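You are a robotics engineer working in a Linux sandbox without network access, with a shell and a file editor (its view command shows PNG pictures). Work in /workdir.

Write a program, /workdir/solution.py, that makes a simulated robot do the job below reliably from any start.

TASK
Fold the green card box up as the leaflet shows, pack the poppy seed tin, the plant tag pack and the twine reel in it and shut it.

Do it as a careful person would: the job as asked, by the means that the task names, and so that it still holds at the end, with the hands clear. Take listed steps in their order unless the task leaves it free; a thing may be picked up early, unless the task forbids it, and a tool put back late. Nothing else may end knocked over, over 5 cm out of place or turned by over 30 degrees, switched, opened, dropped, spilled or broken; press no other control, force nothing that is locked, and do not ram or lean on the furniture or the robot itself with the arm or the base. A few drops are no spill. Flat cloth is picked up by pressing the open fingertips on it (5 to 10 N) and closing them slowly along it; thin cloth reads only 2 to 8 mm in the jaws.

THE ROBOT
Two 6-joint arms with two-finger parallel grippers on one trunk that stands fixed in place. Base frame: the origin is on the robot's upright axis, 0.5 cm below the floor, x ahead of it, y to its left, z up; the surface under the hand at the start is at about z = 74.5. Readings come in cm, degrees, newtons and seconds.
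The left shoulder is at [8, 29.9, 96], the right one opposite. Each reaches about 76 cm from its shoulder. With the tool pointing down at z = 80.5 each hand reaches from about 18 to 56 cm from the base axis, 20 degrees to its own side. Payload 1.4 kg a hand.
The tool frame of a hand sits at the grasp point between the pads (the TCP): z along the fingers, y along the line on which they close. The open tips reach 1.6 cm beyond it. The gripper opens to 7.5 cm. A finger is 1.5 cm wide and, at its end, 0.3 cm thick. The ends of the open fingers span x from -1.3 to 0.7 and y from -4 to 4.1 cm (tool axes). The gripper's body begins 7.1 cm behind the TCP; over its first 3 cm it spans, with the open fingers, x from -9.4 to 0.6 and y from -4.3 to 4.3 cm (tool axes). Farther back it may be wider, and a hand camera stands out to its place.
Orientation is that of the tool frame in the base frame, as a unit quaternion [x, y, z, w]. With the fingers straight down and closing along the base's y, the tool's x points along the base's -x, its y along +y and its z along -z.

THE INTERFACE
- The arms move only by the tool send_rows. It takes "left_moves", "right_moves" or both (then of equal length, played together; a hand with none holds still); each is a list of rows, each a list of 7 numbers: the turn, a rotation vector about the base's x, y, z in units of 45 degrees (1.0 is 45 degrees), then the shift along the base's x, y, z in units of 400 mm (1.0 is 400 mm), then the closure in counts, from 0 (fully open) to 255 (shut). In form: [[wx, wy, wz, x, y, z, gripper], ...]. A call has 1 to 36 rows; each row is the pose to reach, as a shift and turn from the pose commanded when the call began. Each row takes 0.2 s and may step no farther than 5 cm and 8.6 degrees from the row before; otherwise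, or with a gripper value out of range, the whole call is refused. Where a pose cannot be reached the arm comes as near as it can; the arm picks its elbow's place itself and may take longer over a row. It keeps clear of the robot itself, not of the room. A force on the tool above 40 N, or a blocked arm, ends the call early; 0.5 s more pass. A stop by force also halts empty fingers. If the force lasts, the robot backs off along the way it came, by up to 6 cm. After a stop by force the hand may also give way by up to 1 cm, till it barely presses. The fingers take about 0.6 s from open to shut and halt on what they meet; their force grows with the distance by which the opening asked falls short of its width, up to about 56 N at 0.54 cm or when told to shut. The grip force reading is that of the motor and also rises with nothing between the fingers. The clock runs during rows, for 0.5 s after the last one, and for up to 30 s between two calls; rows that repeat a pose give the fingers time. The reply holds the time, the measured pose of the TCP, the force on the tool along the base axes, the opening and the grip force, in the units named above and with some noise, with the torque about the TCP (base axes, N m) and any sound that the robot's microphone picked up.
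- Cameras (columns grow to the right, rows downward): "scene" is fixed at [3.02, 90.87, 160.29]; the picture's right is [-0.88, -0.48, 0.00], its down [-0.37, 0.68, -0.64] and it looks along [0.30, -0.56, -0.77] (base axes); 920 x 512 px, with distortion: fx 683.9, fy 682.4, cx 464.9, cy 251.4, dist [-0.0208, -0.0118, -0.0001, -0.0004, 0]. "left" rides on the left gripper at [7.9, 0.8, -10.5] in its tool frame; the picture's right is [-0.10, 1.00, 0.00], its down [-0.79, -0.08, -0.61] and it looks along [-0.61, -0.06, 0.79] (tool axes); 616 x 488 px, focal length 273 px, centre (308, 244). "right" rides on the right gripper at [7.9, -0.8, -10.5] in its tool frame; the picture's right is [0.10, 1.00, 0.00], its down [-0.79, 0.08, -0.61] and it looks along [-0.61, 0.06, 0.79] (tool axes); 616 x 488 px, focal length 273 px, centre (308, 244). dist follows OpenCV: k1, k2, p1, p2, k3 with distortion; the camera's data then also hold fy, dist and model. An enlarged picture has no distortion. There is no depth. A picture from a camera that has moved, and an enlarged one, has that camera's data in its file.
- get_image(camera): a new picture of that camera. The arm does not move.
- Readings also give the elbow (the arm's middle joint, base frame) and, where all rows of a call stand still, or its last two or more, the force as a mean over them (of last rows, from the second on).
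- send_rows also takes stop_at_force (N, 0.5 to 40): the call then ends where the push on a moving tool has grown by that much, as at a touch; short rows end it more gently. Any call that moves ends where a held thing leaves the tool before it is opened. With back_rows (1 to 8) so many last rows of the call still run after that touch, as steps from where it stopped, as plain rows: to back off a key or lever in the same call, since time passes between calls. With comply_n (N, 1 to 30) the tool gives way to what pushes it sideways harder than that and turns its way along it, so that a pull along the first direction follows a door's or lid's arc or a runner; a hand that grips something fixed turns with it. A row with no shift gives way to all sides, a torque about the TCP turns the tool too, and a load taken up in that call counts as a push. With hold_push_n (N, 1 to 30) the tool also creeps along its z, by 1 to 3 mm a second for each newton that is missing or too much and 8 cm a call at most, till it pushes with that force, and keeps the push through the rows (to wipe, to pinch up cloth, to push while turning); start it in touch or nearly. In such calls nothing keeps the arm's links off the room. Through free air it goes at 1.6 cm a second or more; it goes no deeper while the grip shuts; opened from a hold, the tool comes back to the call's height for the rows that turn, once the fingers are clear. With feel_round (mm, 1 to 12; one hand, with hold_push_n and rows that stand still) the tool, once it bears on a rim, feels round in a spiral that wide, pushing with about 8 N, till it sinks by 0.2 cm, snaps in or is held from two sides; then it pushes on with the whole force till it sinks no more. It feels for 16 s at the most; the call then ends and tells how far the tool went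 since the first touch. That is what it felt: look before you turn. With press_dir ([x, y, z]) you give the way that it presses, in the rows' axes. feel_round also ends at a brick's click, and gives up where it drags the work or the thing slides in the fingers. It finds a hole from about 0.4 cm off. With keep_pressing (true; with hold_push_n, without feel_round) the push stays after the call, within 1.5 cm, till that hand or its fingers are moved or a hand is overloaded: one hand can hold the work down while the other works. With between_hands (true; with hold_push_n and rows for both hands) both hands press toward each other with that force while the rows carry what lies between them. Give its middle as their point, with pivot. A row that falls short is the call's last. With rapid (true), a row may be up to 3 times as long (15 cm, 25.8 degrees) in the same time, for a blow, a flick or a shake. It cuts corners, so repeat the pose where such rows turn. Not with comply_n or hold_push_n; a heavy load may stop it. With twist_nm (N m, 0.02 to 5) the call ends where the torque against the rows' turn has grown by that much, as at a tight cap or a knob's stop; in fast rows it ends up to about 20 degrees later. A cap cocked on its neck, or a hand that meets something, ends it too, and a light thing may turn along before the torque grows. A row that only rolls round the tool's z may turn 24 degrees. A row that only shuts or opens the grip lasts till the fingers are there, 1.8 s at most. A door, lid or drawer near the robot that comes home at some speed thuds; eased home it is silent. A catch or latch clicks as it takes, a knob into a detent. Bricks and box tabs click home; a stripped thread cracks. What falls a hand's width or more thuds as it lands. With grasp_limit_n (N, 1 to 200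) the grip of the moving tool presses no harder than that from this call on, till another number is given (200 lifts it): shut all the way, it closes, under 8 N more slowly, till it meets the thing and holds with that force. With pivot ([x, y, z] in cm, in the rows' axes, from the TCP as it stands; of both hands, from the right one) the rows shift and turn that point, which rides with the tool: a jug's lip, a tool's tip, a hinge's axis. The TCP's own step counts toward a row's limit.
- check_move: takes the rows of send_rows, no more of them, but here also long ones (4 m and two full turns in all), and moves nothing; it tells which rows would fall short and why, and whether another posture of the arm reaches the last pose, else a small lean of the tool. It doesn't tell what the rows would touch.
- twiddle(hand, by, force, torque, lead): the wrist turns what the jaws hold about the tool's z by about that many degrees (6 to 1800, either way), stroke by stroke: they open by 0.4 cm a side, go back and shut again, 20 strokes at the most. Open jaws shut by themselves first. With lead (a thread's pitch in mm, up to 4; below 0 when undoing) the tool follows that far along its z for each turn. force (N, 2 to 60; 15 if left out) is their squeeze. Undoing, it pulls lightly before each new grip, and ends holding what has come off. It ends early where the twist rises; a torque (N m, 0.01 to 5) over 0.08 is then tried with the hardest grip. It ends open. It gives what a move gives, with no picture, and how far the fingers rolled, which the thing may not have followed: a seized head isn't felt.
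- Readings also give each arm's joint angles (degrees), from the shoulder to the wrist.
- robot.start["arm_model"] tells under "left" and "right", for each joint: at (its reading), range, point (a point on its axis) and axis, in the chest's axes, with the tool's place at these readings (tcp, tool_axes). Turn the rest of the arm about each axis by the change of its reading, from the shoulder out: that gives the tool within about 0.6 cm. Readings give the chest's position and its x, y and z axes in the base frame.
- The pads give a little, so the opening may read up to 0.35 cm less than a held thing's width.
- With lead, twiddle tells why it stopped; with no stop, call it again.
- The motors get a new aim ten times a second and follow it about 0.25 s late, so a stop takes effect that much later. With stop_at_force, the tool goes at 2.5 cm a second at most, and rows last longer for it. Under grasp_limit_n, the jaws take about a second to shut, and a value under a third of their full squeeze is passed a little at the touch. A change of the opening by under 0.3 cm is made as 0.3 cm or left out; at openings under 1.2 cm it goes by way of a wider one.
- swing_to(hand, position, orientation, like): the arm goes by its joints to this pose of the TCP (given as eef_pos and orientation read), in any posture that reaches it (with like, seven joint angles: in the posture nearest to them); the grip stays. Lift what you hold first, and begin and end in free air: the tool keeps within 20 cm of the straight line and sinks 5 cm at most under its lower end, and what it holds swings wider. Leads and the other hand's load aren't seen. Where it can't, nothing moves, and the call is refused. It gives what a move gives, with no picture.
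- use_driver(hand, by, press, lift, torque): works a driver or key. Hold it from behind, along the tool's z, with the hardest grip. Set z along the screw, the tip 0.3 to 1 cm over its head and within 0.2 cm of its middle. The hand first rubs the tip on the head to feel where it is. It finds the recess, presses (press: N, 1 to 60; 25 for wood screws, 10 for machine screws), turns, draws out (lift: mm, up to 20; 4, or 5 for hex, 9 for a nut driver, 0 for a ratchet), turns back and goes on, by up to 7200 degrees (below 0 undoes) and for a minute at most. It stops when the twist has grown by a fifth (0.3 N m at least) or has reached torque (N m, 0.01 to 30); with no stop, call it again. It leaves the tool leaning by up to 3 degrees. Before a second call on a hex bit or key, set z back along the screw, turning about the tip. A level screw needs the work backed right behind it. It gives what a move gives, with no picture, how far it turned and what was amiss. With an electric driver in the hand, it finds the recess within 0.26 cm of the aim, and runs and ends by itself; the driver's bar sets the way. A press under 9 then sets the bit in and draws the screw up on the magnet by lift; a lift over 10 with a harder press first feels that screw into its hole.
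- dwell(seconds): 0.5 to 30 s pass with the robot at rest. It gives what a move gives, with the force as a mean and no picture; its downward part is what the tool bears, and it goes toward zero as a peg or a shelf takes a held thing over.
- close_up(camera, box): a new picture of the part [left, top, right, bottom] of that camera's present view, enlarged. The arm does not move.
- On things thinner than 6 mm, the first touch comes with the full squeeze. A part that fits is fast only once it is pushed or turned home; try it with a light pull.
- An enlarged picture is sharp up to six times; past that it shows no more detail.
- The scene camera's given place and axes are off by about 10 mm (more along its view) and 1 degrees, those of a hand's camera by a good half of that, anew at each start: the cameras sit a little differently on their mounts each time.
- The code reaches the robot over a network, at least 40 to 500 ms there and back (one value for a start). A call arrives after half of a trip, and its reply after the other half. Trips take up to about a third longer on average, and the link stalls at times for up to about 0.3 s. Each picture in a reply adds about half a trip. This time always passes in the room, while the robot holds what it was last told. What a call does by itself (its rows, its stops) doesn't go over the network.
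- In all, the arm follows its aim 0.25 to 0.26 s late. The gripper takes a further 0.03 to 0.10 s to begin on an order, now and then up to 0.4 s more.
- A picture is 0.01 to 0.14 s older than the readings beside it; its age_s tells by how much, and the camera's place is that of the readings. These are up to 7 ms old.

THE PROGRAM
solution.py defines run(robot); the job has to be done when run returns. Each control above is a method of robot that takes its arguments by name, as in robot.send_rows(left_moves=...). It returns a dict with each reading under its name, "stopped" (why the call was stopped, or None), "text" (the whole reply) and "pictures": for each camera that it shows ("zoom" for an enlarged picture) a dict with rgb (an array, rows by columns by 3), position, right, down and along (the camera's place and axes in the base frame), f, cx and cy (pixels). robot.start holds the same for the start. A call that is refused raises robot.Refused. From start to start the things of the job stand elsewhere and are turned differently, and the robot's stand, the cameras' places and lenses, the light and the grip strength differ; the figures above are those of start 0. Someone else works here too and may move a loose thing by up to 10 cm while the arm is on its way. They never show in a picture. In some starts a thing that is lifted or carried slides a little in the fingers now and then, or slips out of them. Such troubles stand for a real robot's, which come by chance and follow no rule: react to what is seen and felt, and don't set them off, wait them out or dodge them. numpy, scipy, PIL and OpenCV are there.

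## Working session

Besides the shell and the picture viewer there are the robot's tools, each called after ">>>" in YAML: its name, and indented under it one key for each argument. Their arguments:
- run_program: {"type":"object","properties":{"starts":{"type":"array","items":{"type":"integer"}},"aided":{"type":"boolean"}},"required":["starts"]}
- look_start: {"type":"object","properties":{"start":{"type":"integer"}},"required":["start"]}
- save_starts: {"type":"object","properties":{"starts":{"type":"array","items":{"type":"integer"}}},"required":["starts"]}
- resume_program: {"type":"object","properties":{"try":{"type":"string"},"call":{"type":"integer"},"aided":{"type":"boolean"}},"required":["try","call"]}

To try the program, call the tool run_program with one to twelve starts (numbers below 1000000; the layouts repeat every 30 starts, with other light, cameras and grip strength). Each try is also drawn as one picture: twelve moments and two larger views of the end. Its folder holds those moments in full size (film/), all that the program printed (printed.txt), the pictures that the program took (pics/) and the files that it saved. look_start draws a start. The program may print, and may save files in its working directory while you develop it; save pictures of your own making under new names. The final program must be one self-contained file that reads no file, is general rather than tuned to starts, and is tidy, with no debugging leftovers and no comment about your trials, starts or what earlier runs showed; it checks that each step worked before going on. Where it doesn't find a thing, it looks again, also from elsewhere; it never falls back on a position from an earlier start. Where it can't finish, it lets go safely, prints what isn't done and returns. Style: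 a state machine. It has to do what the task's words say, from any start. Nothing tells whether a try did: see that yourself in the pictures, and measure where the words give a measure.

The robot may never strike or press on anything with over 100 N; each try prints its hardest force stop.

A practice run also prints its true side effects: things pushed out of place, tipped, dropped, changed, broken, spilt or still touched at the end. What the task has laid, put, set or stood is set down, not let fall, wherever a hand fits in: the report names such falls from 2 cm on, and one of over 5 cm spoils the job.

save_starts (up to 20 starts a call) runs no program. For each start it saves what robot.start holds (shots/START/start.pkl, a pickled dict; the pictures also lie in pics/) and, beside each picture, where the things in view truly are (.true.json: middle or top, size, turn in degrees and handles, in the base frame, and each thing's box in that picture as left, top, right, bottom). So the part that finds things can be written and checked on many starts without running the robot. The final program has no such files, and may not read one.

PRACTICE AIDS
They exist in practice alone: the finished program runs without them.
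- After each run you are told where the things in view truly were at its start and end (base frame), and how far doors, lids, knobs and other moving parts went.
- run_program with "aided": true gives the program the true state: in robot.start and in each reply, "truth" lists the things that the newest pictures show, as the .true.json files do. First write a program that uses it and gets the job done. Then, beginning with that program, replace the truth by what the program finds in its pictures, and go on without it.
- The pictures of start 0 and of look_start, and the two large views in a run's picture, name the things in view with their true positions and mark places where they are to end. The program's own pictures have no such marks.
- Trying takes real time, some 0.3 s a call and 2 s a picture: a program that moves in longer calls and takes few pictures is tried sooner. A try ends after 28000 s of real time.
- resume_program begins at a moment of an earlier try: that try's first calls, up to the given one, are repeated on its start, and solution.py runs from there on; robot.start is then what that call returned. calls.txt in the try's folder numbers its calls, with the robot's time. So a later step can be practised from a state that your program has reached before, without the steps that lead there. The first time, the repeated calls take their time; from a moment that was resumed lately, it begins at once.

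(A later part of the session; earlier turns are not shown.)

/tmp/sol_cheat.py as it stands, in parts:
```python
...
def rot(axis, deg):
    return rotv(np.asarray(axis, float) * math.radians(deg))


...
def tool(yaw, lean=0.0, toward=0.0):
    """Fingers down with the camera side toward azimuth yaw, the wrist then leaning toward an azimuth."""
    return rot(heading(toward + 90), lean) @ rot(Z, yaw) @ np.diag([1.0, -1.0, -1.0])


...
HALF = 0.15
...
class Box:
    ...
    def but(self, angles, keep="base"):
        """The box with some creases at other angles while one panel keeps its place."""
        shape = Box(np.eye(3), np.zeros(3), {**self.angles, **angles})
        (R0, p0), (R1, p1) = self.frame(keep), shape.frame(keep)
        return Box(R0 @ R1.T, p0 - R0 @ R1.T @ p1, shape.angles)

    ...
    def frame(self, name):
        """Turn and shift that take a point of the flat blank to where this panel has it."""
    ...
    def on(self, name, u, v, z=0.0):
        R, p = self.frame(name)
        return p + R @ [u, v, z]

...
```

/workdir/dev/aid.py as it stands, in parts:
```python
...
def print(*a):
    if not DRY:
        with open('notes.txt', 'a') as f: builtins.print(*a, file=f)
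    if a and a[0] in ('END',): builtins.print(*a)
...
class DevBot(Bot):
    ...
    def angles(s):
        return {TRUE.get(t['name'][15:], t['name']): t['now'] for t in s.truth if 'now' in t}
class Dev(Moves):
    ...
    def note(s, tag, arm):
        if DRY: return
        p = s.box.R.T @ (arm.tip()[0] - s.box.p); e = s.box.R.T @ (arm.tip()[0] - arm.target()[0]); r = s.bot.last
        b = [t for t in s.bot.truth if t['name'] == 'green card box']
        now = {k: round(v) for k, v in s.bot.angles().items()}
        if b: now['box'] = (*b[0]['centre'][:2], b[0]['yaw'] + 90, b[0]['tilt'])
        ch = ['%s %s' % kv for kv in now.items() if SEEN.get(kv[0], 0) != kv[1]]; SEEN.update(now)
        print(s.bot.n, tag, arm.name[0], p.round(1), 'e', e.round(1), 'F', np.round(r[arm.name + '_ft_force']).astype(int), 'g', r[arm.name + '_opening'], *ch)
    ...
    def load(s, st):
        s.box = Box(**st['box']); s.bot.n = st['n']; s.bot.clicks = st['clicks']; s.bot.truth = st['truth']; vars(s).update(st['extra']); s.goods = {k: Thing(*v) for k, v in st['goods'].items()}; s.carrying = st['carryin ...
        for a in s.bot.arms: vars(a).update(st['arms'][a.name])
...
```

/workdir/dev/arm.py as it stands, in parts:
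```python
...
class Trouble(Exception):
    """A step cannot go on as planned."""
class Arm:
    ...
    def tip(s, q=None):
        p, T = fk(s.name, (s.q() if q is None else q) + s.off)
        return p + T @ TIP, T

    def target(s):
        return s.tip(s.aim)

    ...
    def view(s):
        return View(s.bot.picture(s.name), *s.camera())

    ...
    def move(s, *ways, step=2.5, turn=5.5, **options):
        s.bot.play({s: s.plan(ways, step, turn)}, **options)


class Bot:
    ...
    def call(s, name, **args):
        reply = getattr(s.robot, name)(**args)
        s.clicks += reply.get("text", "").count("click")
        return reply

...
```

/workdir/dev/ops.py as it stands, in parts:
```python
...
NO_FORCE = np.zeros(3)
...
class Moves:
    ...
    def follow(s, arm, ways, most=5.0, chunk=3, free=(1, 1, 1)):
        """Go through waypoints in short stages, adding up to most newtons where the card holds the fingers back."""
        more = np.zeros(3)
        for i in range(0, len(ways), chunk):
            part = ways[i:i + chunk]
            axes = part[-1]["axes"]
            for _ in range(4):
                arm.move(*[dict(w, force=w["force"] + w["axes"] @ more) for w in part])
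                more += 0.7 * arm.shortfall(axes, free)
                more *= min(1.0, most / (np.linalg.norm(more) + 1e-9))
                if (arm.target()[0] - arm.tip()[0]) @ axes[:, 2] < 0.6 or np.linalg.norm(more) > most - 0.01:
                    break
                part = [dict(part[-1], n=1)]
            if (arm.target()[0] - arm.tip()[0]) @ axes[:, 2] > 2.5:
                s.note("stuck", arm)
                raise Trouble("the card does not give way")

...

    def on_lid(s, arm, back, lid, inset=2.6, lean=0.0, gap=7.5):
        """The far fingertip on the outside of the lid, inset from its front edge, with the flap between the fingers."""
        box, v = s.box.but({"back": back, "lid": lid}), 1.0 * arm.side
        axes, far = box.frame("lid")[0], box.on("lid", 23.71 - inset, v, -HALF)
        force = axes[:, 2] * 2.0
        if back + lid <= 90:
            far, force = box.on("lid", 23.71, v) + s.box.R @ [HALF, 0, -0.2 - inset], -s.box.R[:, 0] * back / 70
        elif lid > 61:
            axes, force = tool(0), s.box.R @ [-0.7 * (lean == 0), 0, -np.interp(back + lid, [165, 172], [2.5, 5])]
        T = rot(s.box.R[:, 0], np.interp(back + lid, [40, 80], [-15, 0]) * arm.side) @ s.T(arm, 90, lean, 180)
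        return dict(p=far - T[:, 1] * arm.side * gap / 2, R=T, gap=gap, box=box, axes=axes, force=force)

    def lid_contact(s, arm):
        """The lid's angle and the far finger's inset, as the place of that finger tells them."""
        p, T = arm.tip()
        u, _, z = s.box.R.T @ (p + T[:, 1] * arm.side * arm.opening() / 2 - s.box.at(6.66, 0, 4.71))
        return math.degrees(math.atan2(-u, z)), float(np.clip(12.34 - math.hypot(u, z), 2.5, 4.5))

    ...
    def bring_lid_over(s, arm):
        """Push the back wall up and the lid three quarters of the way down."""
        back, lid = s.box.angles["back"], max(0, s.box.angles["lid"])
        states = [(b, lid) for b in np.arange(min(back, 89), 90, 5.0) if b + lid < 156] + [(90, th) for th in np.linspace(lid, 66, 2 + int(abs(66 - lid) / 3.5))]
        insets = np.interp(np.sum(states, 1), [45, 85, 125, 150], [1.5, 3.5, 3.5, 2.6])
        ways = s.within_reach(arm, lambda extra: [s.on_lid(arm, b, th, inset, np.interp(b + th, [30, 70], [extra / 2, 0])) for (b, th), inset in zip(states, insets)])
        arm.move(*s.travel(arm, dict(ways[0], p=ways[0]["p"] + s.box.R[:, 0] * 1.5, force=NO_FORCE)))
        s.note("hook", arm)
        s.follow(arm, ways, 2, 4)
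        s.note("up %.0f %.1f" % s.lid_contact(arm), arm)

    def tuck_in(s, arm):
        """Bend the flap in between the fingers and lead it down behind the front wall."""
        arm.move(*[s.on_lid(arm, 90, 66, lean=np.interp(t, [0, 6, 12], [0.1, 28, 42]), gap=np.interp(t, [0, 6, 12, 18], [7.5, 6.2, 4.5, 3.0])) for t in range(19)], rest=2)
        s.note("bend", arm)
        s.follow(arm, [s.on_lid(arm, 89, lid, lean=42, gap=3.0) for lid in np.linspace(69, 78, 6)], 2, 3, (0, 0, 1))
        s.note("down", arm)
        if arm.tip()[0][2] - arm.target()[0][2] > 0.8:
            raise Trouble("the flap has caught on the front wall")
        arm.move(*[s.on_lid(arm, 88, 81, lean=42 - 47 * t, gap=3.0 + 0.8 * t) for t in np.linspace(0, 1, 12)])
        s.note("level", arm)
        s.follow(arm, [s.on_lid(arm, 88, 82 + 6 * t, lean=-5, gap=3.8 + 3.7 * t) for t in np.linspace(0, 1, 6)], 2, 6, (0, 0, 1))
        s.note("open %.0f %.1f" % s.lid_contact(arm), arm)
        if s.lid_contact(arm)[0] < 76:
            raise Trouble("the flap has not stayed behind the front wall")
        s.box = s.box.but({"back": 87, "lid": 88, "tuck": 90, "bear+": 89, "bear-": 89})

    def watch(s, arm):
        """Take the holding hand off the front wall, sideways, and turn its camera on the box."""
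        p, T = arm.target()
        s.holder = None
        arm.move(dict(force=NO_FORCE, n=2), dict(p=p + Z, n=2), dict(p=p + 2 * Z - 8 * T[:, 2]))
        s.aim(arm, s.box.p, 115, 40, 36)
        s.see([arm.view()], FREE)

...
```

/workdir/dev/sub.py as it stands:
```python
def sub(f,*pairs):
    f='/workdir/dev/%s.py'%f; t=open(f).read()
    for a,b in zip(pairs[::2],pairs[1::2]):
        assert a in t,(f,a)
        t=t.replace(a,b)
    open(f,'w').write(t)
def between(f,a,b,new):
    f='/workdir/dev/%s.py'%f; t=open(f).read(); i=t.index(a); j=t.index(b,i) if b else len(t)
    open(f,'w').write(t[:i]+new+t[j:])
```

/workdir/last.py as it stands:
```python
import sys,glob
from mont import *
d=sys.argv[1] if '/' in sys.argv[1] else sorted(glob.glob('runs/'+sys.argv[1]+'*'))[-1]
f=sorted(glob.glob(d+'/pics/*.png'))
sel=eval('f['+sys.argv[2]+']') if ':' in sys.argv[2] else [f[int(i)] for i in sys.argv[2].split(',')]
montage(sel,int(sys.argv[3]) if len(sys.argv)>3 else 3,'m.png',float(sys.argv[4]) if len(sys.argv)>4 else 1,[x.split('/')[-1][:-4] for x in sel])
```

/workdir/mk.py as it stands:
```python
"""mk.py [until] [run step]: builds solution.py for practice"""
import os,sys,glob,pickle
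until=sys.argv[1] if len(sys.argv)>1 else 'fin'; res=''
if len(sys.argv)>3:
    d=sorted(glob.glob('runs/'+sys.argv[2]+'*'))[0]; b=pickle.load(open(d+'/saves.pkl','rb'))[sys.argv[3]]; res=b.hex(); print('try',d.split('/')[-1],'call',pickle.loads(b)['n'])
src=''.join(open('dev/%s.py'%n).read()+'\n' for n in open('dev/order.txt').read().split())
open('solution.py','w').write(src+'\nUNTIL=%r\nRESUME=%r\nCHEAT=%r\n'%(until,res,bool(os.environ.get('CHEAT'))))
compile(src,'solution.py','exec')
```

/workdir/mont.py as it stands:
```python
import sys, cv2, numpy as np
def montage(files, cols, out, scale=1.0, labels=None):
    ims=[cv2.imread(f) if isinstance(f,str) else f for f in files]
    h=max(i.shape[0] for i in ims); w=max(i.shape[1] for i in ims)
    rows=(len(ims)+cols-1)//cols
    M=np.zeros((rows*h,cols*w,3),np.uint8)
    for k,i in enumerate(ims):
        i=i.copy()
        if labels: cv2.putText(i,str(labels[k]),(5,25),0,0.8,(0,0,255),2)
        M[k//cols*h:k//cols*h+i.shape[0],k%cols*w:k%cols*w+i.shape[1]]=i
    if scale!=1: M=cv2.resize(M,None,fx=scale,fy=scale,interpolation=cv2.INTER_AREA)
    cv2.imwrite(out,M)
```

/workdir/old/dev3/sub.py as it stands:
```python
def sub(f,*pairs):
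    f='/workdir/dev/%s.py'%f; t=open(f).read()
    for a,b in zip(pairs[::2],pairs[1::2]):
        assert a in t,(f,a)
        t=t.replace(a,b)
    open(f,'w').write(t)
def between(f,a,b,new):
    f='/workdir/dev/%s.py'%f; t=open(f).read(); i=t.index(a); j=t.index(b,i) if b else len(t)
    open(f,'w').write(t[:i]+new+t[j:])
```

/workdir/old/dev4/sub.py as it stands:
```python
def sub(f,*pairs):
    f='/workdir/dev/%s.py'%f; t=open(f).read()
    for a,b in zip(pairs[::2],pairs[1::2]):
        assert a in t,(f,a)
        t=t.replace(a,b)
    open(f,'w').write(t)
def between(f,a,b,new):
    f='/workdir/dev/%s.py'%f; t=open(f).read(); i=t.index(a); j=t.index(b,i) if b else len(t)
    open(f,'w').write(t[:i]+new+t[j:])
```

View /workdir/m.png

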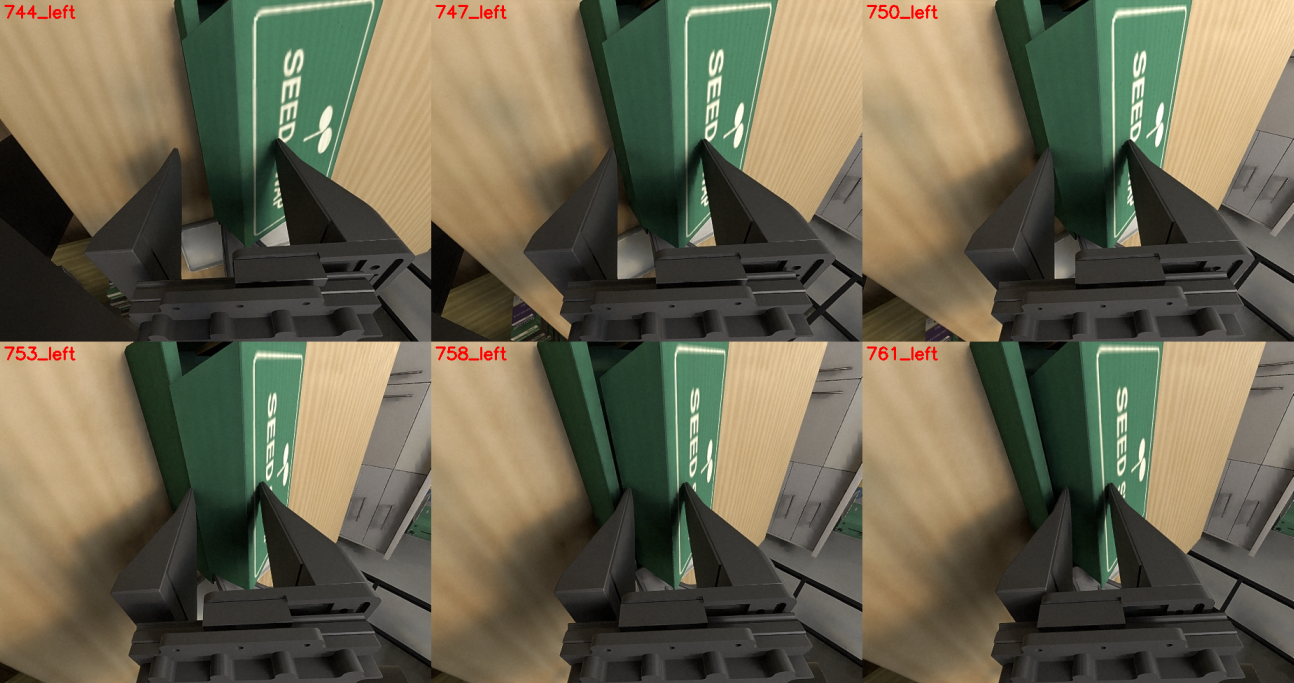

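```bash
cd /workdir; cat > /tmp/e.py <<'EOF'
from sub import *
sub('ops', '''        arm.move(*[s.on_lid(arm, 90, 66, lean=np.interp(t, [0, 6, 12], [0.1, 28, 42]), gap=np.interp(t, [0, 6, 12, 18], [7.5, 6.2, 4.5, 3.0])) for t in range(19)], rest=2)
''', '''        s.follow(arm, [s.on_lid(arm, 90, 64, lean=np.interp(t, [0, 6, 12], [0, 28, 42]), gap=np.interp(t, [0, 6, 12, 18], [7.5, 6.6, 5.2, 3.0])) for t in range(1, 22)], 3, 3)
''', 'inset=2.6, lean', 'inset=3.0, lean', '[1.5, 3.5, 3.5, 2.6]', '[1.5, 3.5, 3.5, 3.0]',
'''s.box.R @ [-0.7 * (lean == 0), 0, -np.interp(back + lid, [165, 172], [2.5, 5])]''', '''-np.interp(back + lid, [160, 167, 172], [0.3, 2, 5]) * Z''',
'''np.linspace(lid, 66, 2 + int(abs(66 - lid) / 3.5))''', '''np.linspace(lid, 64, 2 + int(abs(64 - lid) / 3.5))''', 'b + lid < 156', 'b + lid < 154', 'np.linspace(69, 78, 6)', 'np.linspace(67, 79, 6)',
'''                more *= min(1.0, most''', '''                if s.bot.tag == "shut_lid" and part[-1]["box"].angles["lid"] > 55: s.note("f%s" % more.round(1), arm)
                more *= min(1.0, most''')
EOF
cd dev; PYTHONPATH=. python3 /tmp/e.py; cd ..; python3 mk.py recover 084_start20 shut_lid
```

```text
try 084_start20 call 662
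```

>>> resume_program:
  try: "084_start20"
  call: 662
  aided: true

```text
start 20: the program ran to its end; ended at 889 s after 46 calls; force stops 0; side effects: swap box roll is still touched; swap box lid is still touched; swap box flap is still touched; picture: runs/087_start20/film.png
truly, at the start (base frame, cm): green card box middle [42.8, 18.6, 73.5], turned -98.0 degrees; poppy seed tin middle [27.1, -8.0, 74.7], turned -91.0 degrees; green card box inside top [43.0, 18.6, 73.7], turned -98.0 degrees; plant tag pack middle [35.6, -8.2, 74.6], turned -87.0 degrees; twine reel middle [44.1, -8.4, 74.8], turned -91.0 degrees; goods tray middle [35.6, -8.2, 74.0], turned -91.0 degrees; green card box inner wall middle [28.6, 20.6, 73.5], turned to 0.0 degrees (shut 90.0, open 0.0); green card box wall top middle [31.2, 20.2, 73.5], turned to -0.0 degrees (shut 90.0, open 0.0); green card box front wall middle [33.9, 19.9, 73.5], turned to -0.0 degrees (shut 90.0, open 0.0); green card box right front ear middle [32.0, 8.0, 73.5], turned to -0.0 degrees (shut 90.0, open 0.0); green card box right side middle [41.2, 6.7, 73.5], turned to 0.0 degrees (shut 90.0, open 0.0); green card box left front ear middle [35.3, 31.8, 73.5], turned to -0.0 degrees (shut 90.0, open 0.0); green card box right back ear middle [50.1, 5.5, 73.5], turned to 0.0 degrees (shut 90.0, open 0.0); green card box left side middle [44.5, 30.5, 73.5], turned to 0.0 degrees (shut 90.0, open 0.0); green card box back wall middle [51.8, 17.4, 73.5], turned to -0.0 degrees (shut 90.0, open 0.0); green card box right lid wing middle [59.0, 5.4, 73.5], turned to 0.0 degrees (shut 90.0, open 0.0)
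truly, at the end (base frame, cm): green card box middle [38.3, 11.7, 73.5], turned -88.0 degrees; poppy seed tin middle [40.7, 16.1, 74.6], turned 13.0 degrees; green card box inside top [38.4, 11.7, 73.7], turned -88.0 degrees; plant tag pack middle [36.1, 11.7, 74.5], turned -89.0 degrees; twine reel middle [42.3, 7.2, 74.7], turned -177.0 degrees; green card box lid flap middle [35.2, 11.6, 84.7], turned to 88.5 degrees (shut 90.0, open 0.0); green card box lid middle [41.2, 11.8, 82.2], turned to 60.3 degrees (shut 90.0, open 0.0); green card box right side middle [38.6, 2.1, 75.9], turned to 89.6 degrees (shut 90.0, open 0.0); green card box wall top middle [32.0, 11.5, 78.2], turned to 92.3 degrees (shut 90.0, open 0.0); green card box right lid wing middle [40.2, 2.6, 81.0], turned to 91.5 degrees (shut 90.0, open 0.0); green card box inner wall middle [32.4, 11.5, 75.9], turned to 86.8 degrees (shut 90.0, open 0.0); green card box front wall middle [31.6, 11.5, 75.9], turned to 90.5 degrees (shut 90.0, open 0.0); green card box left lid wing middle [39.5, 20.8, 81.0], turned to 94.2 degrees (shut 90.0, open 0.0); green card box back wall middle [45.4, 12.0, 75.8], turned to 78.8 degrees (shut 90.0, open 0.0); green card box left side middle [37.9, 21.4, 75.9], turned to 89.6 degrees (shut 90.0, open 0.0); green card box left back ear middle [44.3, 19.0, 75.9], turned to 90.4 degrees (shut 90.0, open 0.0)
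truly, parts that move: green card box inner wall turns from 90 (shut) to 0 (open) degrees: 0 at the start, 0 to 86.9 on the way, 86.8 at the end; green card box wall top turns from 90 (shut) to 0 (open) degrees: -0 at the start, -0 to 92.3 on the way, 92.3 at the end; green card box front wall turns from 90 (shut) to 0 (open) degrees: -0 at the start, -0 to 90.5 on the way, 90.5 at the end; green card box right front ear turns from 90 (shut) to 0 (open) degrees: -0 at the start, -0 to 90 on the way, 90 at the end; green card box right side turns from 90 (shut) to 0 (open) degrees: 0 at the start, 0 to 89.6 on the way, 89.6 at the end; green card box left front ear turns from 90 (shut) to 0 (open) degrees: -0 at the start, -0 to -0 on the way, -0 at the end; green card box right back ear turns from 90 (shut) to 0 (open) degrees: 0 at the start, 0 to 90.1 on the way, 90.1 at the end; green card box left side turns from 90 (shut) to 0 (open) degrees: 0 at the start, 0 to 89.6 on the way, 89.6 at the end
END {'recover': 1} recover
```

```bash
cd /workdir; d=$(ls runs | tail -1); echo $d; sed -E 's/  +/ /g; s/\[ /[/g' runs/$d/notes.txt | cut -c1-170 | tail -n +4 | head -30
```

```text
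087_start20
686 f[0.6 -0.1 -1.7] l [-4.5 1.1 8.9] e [1. 0.1 -0. ] F [3 -2 1] g 7.51 bear- 90 side+ 90 back 90 lid 60 box (38.7, 11.4, 0.0, 0)
686 up 59 3.8 l [-4.5 1.1 8.9] e [1. 0.1 -0. ] F [3 -2 1] g 7.51
688 f[-0.6 0.1 -1. ] l [-4.9 1. 7.9] e [0.2 0. -0.2] F [4 -2 0] g 7.22 lid 64
690 f[-0.5 0.1 -1.3] l [-4.8 1. 7.2] e [-0.2 0. -0.2] F [3 -2 0] g 6.62 lid 66
692 f[-0.6 -0.1 -1.5] l [-4.1 0.9 7.2] e [-0. -0.1 -0. ] F [2 1 3] g 5.92 lid 64
694 f[-0.9 -0.1 -1.6] l [-3.4 0.9 7.3] e [0.2 -0.1 0.1] F [-1 0 4] g 5.0 lid 63 tuck 86 box (38.7, 11.5, 0.0, 0)
TEXT 696 ['stopped in row 3 (left hand): left']
698 f[-1.4 0.1 0.6] l [-2. 0.7 9. ] e [1.2 -0.3 1.5] F [1 0 -2] g 4.16 lid 50 tuck 81 box (38.4, 11.7, 2.0, 0)
700 f[-1.5 0.1 2.7] l [-2.2 0.6 8.9] e [1. -0.4 1.3] F [2 -2 0] g 4.19 lid 51
702 f[-2. 0.2 5.1] l [-1.4 0.5 9.7] e [1.4 -0.5 1.7] F [0 2 3] g 3.74 lid 44 tuck 89 box (38.3, 11.7, 2.0, 0)
704 f[-1.6 0.2 5.3] l [-1.4 0.5 9.7] e [1.4 -0.5 1.8] F [-1 4 4] g 3.73
704 bend l [-1.4 0.5 9.7] e [1.4 -0.5 1.8] F [-1 4 4] g 3.73
706 f[0. 0. 4.1] l [-1.1 0.5 9.4] e [2.1 -0.5 2.5] F [1 3 8] g 3.71 back 84 lid 52
708 f[0. 0. 7.1] l [-1. 0.5 8.8] e [2.5 -0.5 3. ] F [0 4 14] g 3.73 back 79 lid 60 tuck 88
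708 stuck l [-1. 0.5 8.8] e [2.5 -0.5 3. ] F [0 4 14] g 3.73
FAIL shut_lid 708 Trouble('the card does not give way')
== recover 1 708 t 889.1
END {'recover': 1} recover
```

```bash
cd /workdir; cat > /tmp/e.py <<'EOF'
from sub import *
between('ops', '    def on_lid(', '    def lid_contact(', '''    def on_lid(s, arm, back, lid, inset=3.5, lean=0.0, gap=7.5, tuck=None):
        """The far finger on the lid, inset from its front edge; given tuck, the near finger bends the flap to that angle."""
        box, v = s.box.but({"back": back, "lid": lid, "tuck": tuck or s.box.angles["tuck"]}), 0.5 * arm.side
        axes, far = box.frame("lid")[0], box.on("lid", 23.71 - inset, v, -HALF)
        force = axes[:, 2] * 2.0
        if back + lid <= 90:
            far, force = box.on("lid", 23.71, v) + s.box.R @ [HALF, 0, -0.2 - inset], -s.box.R[:, 0] * back / 70
        elif lid > 60:
            axes, force = tool(0), s.box.R @ [np.interp(tuck or 0, [80, 110], [-0.7, 2]), 0, -np.interp(back + lid, [160, 167, 172], [0.3, 2, 5])]
        if tuck:
            span = s.box.R.T @ (far - box.on("tuck", 27.0, v, -HALF))
            lean, gap = math.degrees(math.atan2(span[2], span[0])), np.linalg.norm(span)
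        T = rot(s.box.R[:, 0], np.interp(back + lid, [40, 80], [-15, 0]) * arm.side) @ s.T(arm, 90, lean, 180)
        return dict(p=far - T[:, 1] * arm.side * gap / 2, R=T, gap=gap, box=box, axes=axes, force=force)

''')
between('ops', '        s.follow(arm, [s.on_lid(arm, 90, 64, lean', '        s.note("open', '''        arm.move(dict(), grasp_limit_n=12)
        s.follow(arm, [s.on_lid(arm, 90, 62, lean=9 * t, gap=7.5 - 1.3 * t) for t in np.linspace(0, 1, 6)]
                 + [s.on_lid(arm, 90 - 5 * t, 62 + 5 * t, tuck=80 + 40 * t) for t in np.linspace(0, 1, 12)], 3, 3)
        s.note("bend", arm)
        s.follow(arm, [s.on_lid(arm, 85, lid, tuck=120) for lid in np.linspace(70, 82, 9)], 2, 3, (0, 0, 1))
        s.note("down", arm)
        if arm.tip()[0][2] - arm.target()[0][2] > 0.8:
            raise Trouble("the flap has caught on the front wall")
        lean, gap = math.degrees(math.acos(-arm.target()[1][2, 2])), arm.gap
        arm.move(*[s.on_lid(arm, 86, 83, lean=lean - (lean + 5) * t, gap=gap + (4.2 - gap) * t) for t in np.linspace(0, 1, 10)], grasp_limit_n=200)
        s.note("level", arm)
        s.follow(arm, [s.on_lid(arm, 87, 83 + 6 * t, lean=-5, gap=4.2 + 3.3 * t) for t in np.linspace(0, 1, 6)], 2, 6, (0, 0, 1))
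''')
sub('ops', 'np.linspace(lid, 64, 2 + int(abs(64 - lid) / 3.5))', 'np.linspace(lid, 62, 2 + int(abs(62 - lid) / 3.5))', 'b + lid < 154', 'b + lid < 152',
'''        insets = np.interp(np.sum(states, 1), [45, 85, 125, 150], [1.5, 3.5, 3.5, 3.0])
''', '', 's.on_lid(arm, b, th, inset, np.interp(b + th, [30, 70], [extra / 2, 0])) for (b, th), inset in zip(states, insets)]', 's.on_lid(arm, b, th, np.interp(b + th, [45, 85], [1.5, 3.5]), np.interp(b + th, [30, 70], [extra / 2, 0])) for b, th in states]')
EOF
cd dev; PYTHONPATH=. python3 /tmp/e.py; cd ..; python3 mk.py recover 084_start20 shut_lid
cat > nl.sh <<'EOF'
#!/bin/bash
# nl.sh from count [width]: notes of the latest run
d=$(ls runs | tail -1); echo $d; sed -E 's/ (fear[+-]|top|inner) [0-9]+\/[0-9]+//g; s/  +/ /g; s/\[ /[/g' runs/$d/notes.txt | cut -c1-${3:-150} | tail -n +$1 | head -$2
EOF
chmod +x nl.sh
```

```text
try 084_start20 call 662
```

>>> resume_program:
  try: "084_start20"
  call: 662
  aided: true

```text
start 20: the program ran to its end; ended at 898 s after 59 calls; force stops 0; side effects: swap box lid is still touched; picture: runs/088_start20/film.png
truly, at the start (base frame, cm): green card box middle [42.8, 18.6, 73.5], turned -98.0 degrees; poppy seed tin middle [27.1, -8.0, 74.7], turned -91.0 degrees; green card box inside top [43.0, 18.6, 73.7], turned -98.0 degrees; plant tag pack middle [35.6, -8.2, 74.6], turned -87.0 degrees; twine reel middle [44.1, -8.4, 74.8], turned -91.0 degrees; goods tray middle [35.6, -8.2, 74.0], turned -91.0 degrees; green card box inner wall middle [28.6, 20.6, 73.5], turned to 0.0 degrees (shut 90.0, open 0.0); green card box wall top middle [31.2, 20.2, 73.5], turned to -0.0 degrees (shut 90.0, open 0.0); green card box front wall middle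 [33.9, 19.9, 73.5], turned to -0.0 degrees (shut 90.0, open 0.0); green card box right front ear middle [32.0, 8.0, 73.5], turned to -0.0 degrees (shut 90.0, open 0.0); green card box right side middle [41.2, 6.7, 73.5], turned to 0.0 degrees (shut 90.0, open 0.0); green card box left front ear middle [35.3, 31.8, 73.5], turned to -0.0 degrees (shut 90.0, open 0.0); green card box right back ear middle [50.1, 5.5, 73.5], turned to 0.0 degrees (shut 90.0, open 0.0); green card box left side middle [44.5, 30.5, 73.5], turned to 0.0 degrees (shut 90.0, open 0.0); green card box back wall middle [51.8, 17.4, 73.5], turned to -0.0 degrees (shut 90.0, open 0.0); green card box right lid wing middle [59.0, 5.4, 73.5], turned to 0.0 degrees (shut 90.0, open 0.0)
truly, at the end (base frame, cm): green card box middle [37.8, 4.0, 74.4], turned -66.0 degrees; poppy seed tin middle [37.5, 11.3, 74.9], turned 35.0 degrees; green card box inside top [38.0, 4.1, 74.5], turned -66.0 degrees; plant tag pack middle [35.1, 4.7, 75.2], turned -68.0 degrees; twine reel middle [40.7, 8.0, 75.3], turned -165.0 degrees; green card box left lid wing middle [34.4, 12.8, 76.1], turned to 89.3 degrees (shut 90.0, open 0.0); green card box left side middle [33.8, 13.0, 75.9], turned to 89.8 degrees (shut 90.0, open 0.0); green card box lid middle [38.3, 4.7, 78.7], turned to 95.4 degrees (shut 90.0, open 0.0); green card box wall top middle [31.9, 1.8, 79.0], turned to 92.3 degrees (shut 90.0, open 0.0); green card box lid flap middle [32.8, 1.9, 76.5], turned to 85.6 degrees (shut 90.0, open 0.0); green card box inner wall middle [32.3, 1.8, 76.7], turned to 86.9 degrees (shut 90.0, open 0.0); green card box left back ear middle [40.7, 13.2, 76.1], turned to 89.5 degrees (shut 90.0, open 0.0);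 green card box front wall middle [31.6, 1.5, 76.7], turned to 89.4 degrees (shut 90.0, open 0.0); green card box back wall middle [43.9, 7.0, 76.7], turned to 87.7 degrees (shut 90.0, open 0.0); green card box right back ear middle [46.4, 0.5, 77.3], turned to 89.4 degrees (shut 90.0, open 0.0); green card box right lid wing middle [41.9, -3.9, 77.8], turned to 91.5 degrees (shut 90.0, open 0.0)
truly, parts that move: green card box inner wall turns from 90 (shut) to 0 (open) degrees: 0 at the start, 0 to 86.9 on the way, 86.9 at the end; green card box wall top turns from 90 (shut) to 0 (open) degrees: -0 at the start, -0 to 92.3 on the way, 92.3 at the end; green card box front wall turns from 90 (shut) to 0 (open) degrees: -0 at the start, -0 to 89.4 on the way, 89.4 at the end; green card box right front ear turns from 90 (shut) to 0 (open) degrees: -0 at the start, -0 to 89.6 on the way, 89.6 at the end; green card box right side turns from 90 (shut) to 0 (open) degrees: 0 at the start, 0 to 89.6 on the way, 89.6 at the end; green card box left front ear turns from 90 (shut) to 0 (open) degrees: -0 at the start, -0 to -0 on the way, -0 at the end; green card box right back ear turns from 90 (shut) to 0 (open) degrees: 0 at the start, 0 to 90.1 on the way, 89.4 at the end; green card box left side turns from 90 (shut) to 0 (open) degrees: 0 at the start, 0 to 89.8 on the way, 89.8 at the end
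END {'recover': 1} recover
```

```bash
cd /workdir; ./nl.sh 4 30
```

```text
088_start20
686 f[0.9 -0.2 -1.2] l [-4.1 0.7 9. ] e [0.7 0.2 0. ] F [2 -1 2] g 7.51 bear- 90 side+ 90 back 91 lid 59 box (38.7, 11.4, -1.0, 0)
686 up 58 4.0 l [-4.1 0.7 9. ] e [0.7 0.2 0. ] F [2 -1 2] g 7.51
690 f[-0.4 0.2 -1. ] l [-4.4 0.6 8.5] e [0.1 0.1 -0.3] F [4 -2 0] g 7.22 back 90 lid 63
692 f[-0.4 0.3 -1.5] l [-4.3 0.6 8.3] e [-0.2 0.1 -0.2] F [4 -1 1] g 6.34
694 f[0.2 0.2 -1.3] l [-3.9 0.6 8.3] e [-0.4 0.1 -0.1] F [2 -1 1] g 5.17 lid 64 tuck 86
696 f[0.1 0.2 -1.4] l [-3.1 0.6 8.2] e [-0. 0.1 -0. ] F [2 -1 0] g 4.57 back 84 lid 71 tuck 99
698 f[0.1 0.4 -0.9] l [-2.5 0.6 8.4] e [0.2 0.1 0.2] F [1 -1 1] g 4.28 side+ 89 lid 70 tuck 114
700 f[-0.1 0.5 -0.3] l [-1.9 0.4 8.4] e [0.4 -0.1 0.4] F [0 -3 1] g 3.44 back 83 lid 67 tuck 128
700 bend l [-1.9 0.4 8.4] e [0.4 -0.1 0.4] F [0 -3 1] g 3.44
702 f[0. 0. 0.3] l [-2.1 0.5 7.3] e [0.4 -0. 0.2] F [-2 0 5] g 3.49 back 84 wing- 91 lid 72 tuck 130
704 f[0. 0. -0.] l [-2.6 0.4 6.1] e [0.1 -0.1 -0.2] F [-3 0 4] g 3.49 back 86 wing- 90 wing+ 93 lid 78 tuck 129
706 f[0. 0. -0.2] l [-2.7 0.4 5.4] e [0.1 -0.1 -0.1] F [-1 -1 6] g 3.51 lid 82
706 down l [-2.7 0.4 5.4] e [0.1 -0.1 -0.1] F [-1 -1 6] g 3.51
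708 level l [-3.1 0.4 7.3] e [0.7 -0.1 0.6] F [-4 1 8] g 4.23 wing- 92 lid 78 tuck 106
710 f[0. 0. 2.4] l [-4.9 0.1 6.5] e [0.7 -0.4 0.7] F [2 -1 11] g 7.45 wing- 95 lid 83 tuck 92 box (38.7, 11.5, 0.0, 0)
710 open 78 4.3 l [-4.9 0.1 6.5] e [0.7 -0.4 0.7] F [2 -1 11] g 7.45
715 LOOK 0 0.58 [38.1 4.5] 29 err [1.5 0.1] 7.9 back 86/88 lid 142/95
CHECK 716 left hand would fall short: row 3, 4, 5, 6, 7, 8, 9, 10, 11, 12, 13, 14, 15, 16, 17, 18, 19, 20, 21, 22, 23, 24 (row 3: the arm wo
FAIL shut_lid 721 Trouble('the way is not free: left hand would fall short: row 5, 6, 7, 8, 9, 10, 11, 12, 13, 14, 15, 16, 17, 18, 19, 20, 21, 22, 23,
== recover 1 721 t 896.5
END {'recover': 1} recover
```

```bash
cd /workdir; ls runs/088_start20/film; python3 - <<'EOF'
import pickle,numpy as np
L=pickle.load(open('runs/088_start20/log.pkl','rb'))
for n,name,tag,r,p,a in L:
    if n>=708:
        b=[t for t in r.get('truth',[]) if t['name']=='green card box']
        print(n,name,r.get('time_s'),r.get('right_eef_pos'),r.get('right_ft_force'),r.get('left_eef_pos'),r.get('left_ft_force'),b and (b[0]['centre'],b[0]['yaw'],b[0]['tilt']),r.get('stopped'))
from mont import *
import glob
f=sorted(glob.glob('runs/088_start20/film/*'))
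montage(f[8:12],2,'m.png',0.75,[x[-12:] for x in f[8:12]])
EOF
```

```text
00_851s.png
01_851s.png
02_851s.png
03_897s.png
04_897s.png
05_897s.png
06_897s.png
07_897s.png
08_897s.png
09_898s.png
10_898s.png
11_898s.png
708 send_rows 888.7 [32.12, 2.23, 79.35] [-2.8, -1.9, 15.8] [35.61, 10.78, 82.14] [-4.2, 1.0, 7.7] ([38.7, 11.4, 73.5], -91.0, 0) None
710 send_rows 890.5 [32.11, 2.23, 79.3] [-1.7, -2.8, 16.1] [33.86, 10.55, 81.42] [2.1, -0.6, 10.6] ([38.7, 11.5, 73.5], -90.0, 0) None
712 send_rows 893.3 [32.93, -4.74, 84.7] [6.8, 7.7, -10.3] [33.79, 6.75, 82.69] [-4.4, -4.2, 16.7] ([37.8, 4.1, 76.1], -78.0, 16) None
714 send_rows 896.5 [30.83, -3.58, 91.16] [-1.1, 0.8, -2.3] [32.73, 9.59, 80.35] [0.2, -0.6, 3.8] ([37.8, 4.0, 74.4], -66.0, 5) None
715 get_image None None None None None ([37.8, 4.0, 74.4], -66.0, 5) None
```

View /workdir/m.png

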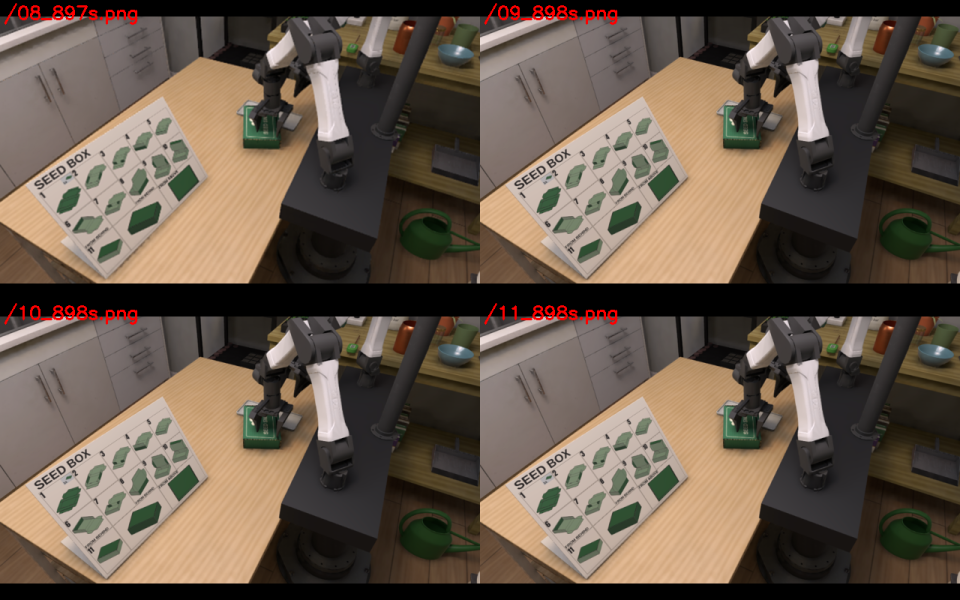

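```bash
cd /workdir; cat > /tmp/e.py <<'EOF'
from sub import *
sub('ops', '''                if s.bot.tag == "shut_lid" and part[-1]["box"].angles["lid"] > 55: s.note("f%s" % more.round(1), arm)
''', '')
import shutil; shutil.copy('ops.py','/tmp/ops_keep.py')
sub('ops', '''        arm.move(dict(force=NO_FORCE, n=2), dict(p=p + Z, n=2), dict(p=p + 2 * Z - 8 * T[:, 2]))
''', '''        z = lambda: s.bot.call("close_up", camera="right", box=[208, 130, 408, 290])
        z(); s.left.view()
        for w in (dict(force=NO_FORCE, n=2), dict(p=p + Z, n=2), dict(p=p + 1.3 * Z - 2 * T[:, 2]), dict(p=p + 1.6 * Z - 4 * T[:, 2])):
            arm.move(w); z(); s.note("off", arm)
        raise Trouble("x")
''')
EOF
cd dev; PYTHONPATH=. python3 /tmp/e.py; cd ..; python3 mk.py recover 084_start20 shut_lid; cp /tmp/ops_keep.py dev/ops.py
```

```text
try 084_start20 call 662
```

>>> resume_program:
  try: "084_start20"
  call: 662
  aided: true

```text
start 20: the program ran to its end; ended at 897 s after 64 calls; force stops 0; side effects: swap box roll is still touched; swap box lid is still touched; swap box flap is still touched; picture: runs/089_start20/film.png
truly, at the start (base frame, cm): green card box middle [42.8, 18.6, 73.5], turned -98.0 degrees; poppy seed tin middle [27.1, -8.0, 74.7], turned -91.0 degrees; green card box inside top [43.0, 18.6, 73.7], turned -98.0 degrees; plant tag pack middle [35.6, -8.2, 74.6], turned -87.0 degrees; twine reel middle [44.1, -8.4, 74.8], turned -91.0 degrees; goods tray middle [35.6, -8.2, 74.0], turned -91.0 degrees; green card box inner wall middle [28.6, 20.6, 73.5], turned to 0.0 degrees (shut 90.0, open 0.0); green card box wall top middle [31.2, 20.2, 73.5], turned to -0.0 degrees (shut 90.0, open 0.0); green card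 box front wall middle [33.9, 19.9, 73.5], turned to -0.0 degrees (shut 90.0, open 0.0); green card box right front ear middle [32.0, 8.0, 73.5], turned to -0.0 degrees (shut 90.0, open 0.0); green card box right side middle [41.2, 6.7, 73.5], turned to 0.0 degrees (shut 90.0, open 0.0); green card box left front ear middle [35.3, 31.8, 73.5], turned to -0.0 degrees (shut 90.0, open 0.0); green card box right back ear middle [50.1, 5.5, 73.5], turned to 0.0 degrees (shut 90.0, open 0.0); green card box left side middle [44.5, 30.5, 73.5], turned to 0.0 degrees (shut 90.0, open 0.0); green card box back wall middle [51.8, 17.4, 73.5], turned to -0.0 degrees (shut 90.0, open 0.0); green card box right lid wing middle [59.0, 5.4, 73.5], turned to 0.0 degrees (shut 90.0, open 0.0)
truly, at the end (base frame, cm): green card box middle [38.3, 8.2, 74.6], turned -84.0 degrees; twine reel middle [42.7, 4.1, 76.2], turned -173.0 degrees; green card box wall top middle [32.0, 8.1, 79.2], turned to 92.6 degrees (shut 90.0, open 0.0); green card box lid flap middle [32.8, 8.1, 78.6], turned to 90.6 degrees (shut 90.0, open 0.0); green card box right front ear middle [32.7, 1.1, 77.6], turned to 89.6 degrees (shut 90.0, open 0.0); green card box inner wall middle [32.4, 7.8, 76.9], turned to 86.6 degrees (shut 90.0, open 0.0); green card box front wall middle [31.6, 7.8, 76.9], turned to 89.3 degrees (shut 90.0, open 0.0); green card box lid middle [39.1, 8.8, 79.8], turned to 87.3 degrees (shut 90.0, open 0.0); green card box right lid wing middle [39.5, -0.5, 79.1], turned to 91.2 degrees (shut 90.0, open 0.0); green card box right side middle [39.3, -1.1, 78.0], turned to 89.6 degrees (shut 90.0, open 0.0); green card box left lid wing middle [37.7, 17.6, 77.2], turned to 92.8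 degrees (shut 90.0, open 0.0); green card box left side middle [37.3, 18.0, 75.9], turned to 89.6 degrees (shut 90.0, open 0.0); goods tray middle [39.0, -8.1, 74.0], turned -91.0 degrees; green card box back wall middle [45.1, 9.1, 76.9], turned to 86.7 degrees (shut 90.0, open 0.0)
truly, parts that move: green card box inner wall turns from 90 (shut) to 0 (open) degrees: 0 at the start, 0 to 86.9 on the way, 86.6 at the end; green card box wall top turns from 90 (shut) to 0 (open) degrees: -0 at the start, -0 to 92.6 on the way, 92.6 at the end; green card box front wall turns from 90 (shut) to 0 (open) degrees: -0 at the start, -0 to 90.5 on the way, 89.3 at the end; green card box right front ear turns from 90 (shut) to 0 (open) degrees: -0 at the start, -0 to 90 on the way, 89.6 at the end; green card box right side turns from 90 (shut) to 0 (open) degrees: 0 at the start, 0 to 89.6 on the way, 89.6 at the end; green card box left front ear turns from 90 (shut) to 0 (open) degrees: -0 at the start, -0 to -0 on the way, -0 at the end; green card box right back ear turns from 90 (shut) to 0 (open) degrees: 0 at the start, 0 to 90.1 on the way, 90.1 at the end; green card box left side turns from 90 (shut) to 0 (open) degrees: 0 at the start, 0 to 89.6 on the way, 89.6 at the end
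END {'recover': 1} recover
```

```bash
cd /workdir; ./nl.sh 2 30; python3 last.py $(ls runs | tail -1) -6: 3 0.7
```

```text
089_start20
668 hold r [-6.5 -8.2 4.6] e [-0.2 -0.2 -0.5] F [-3 -5 17] g 0.0 inner 87 top 92 front 89 fear- 90 side- 90 fear+ 90 bear- 85 side+ 89 back 34 wing- 9
670 hook l [18.7 0.3 7.6] e [0.1 -0.1 -0.2] F [-7 2 0] g 7.51 front 90 back 28 lid -2 tuck 79
688 up 57 4.0 l [-4.2 0.6 9.1] e [0.7 0.1 0.1] F [3 -2 1] g 7.51 bear- 90 side+ 90 back 90 lid 59 tuck 78 box (38.8, 11.6, -1.0, 0)
702 bend l [-2.1 0.6 8.3] e [0.2 0.1 0.2] F [0 -2 0] g 3.71 back 84 lid 68 tuck 123
708 down l [-2.9 0.5 5.2] e [-0.1 -0. -0.3] F [-1 -1 5] g 3.64 back 86 wing- 90 wing+ 93 lid 84 tuck 125
710 level l [-3.1 0.4 7.1] e [0.7 -0.1 0.4] F [-4 1 7] g 4.27 lid 79 tuck 104
712 open 80 4.4 l [-4.9 0.1 6.3] e [0.8 -0.4 0.5] F [2 0 9] g 7.51 top 93 front 89 back 87 wing- 92 lid 85 tuck 92
717 off r [-6.4 -7.9 5. ] e [-0. 0.1 -0.1] F [-2 -5 4] g 0.0
720 off r [-6.2 -8. 5.2] e [0.2 -0. -0.9] F [2 3 -6] g 0.0 box (38.9, 11.6, 0.0, 0)
723 off r [-6.2 -10. 5.8] e [0.4 -0.4 -1.8] F [4 5 -10] g 0.0 lid 86 tuck 91 box (38.4, 9.8, 2.0, 2)
726 off r [-5.7 -11.6 7.2] e [1.2 -0.3 -1.8] F [6 8 -11] g 0.0 wing- 91 lid 87 box (38.3, 8.2, 6.0, 6)
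FAIL shut_lid 726 Trouble('x')
== recover 1 726 t 896.6
END {'recover': 1} recover
```

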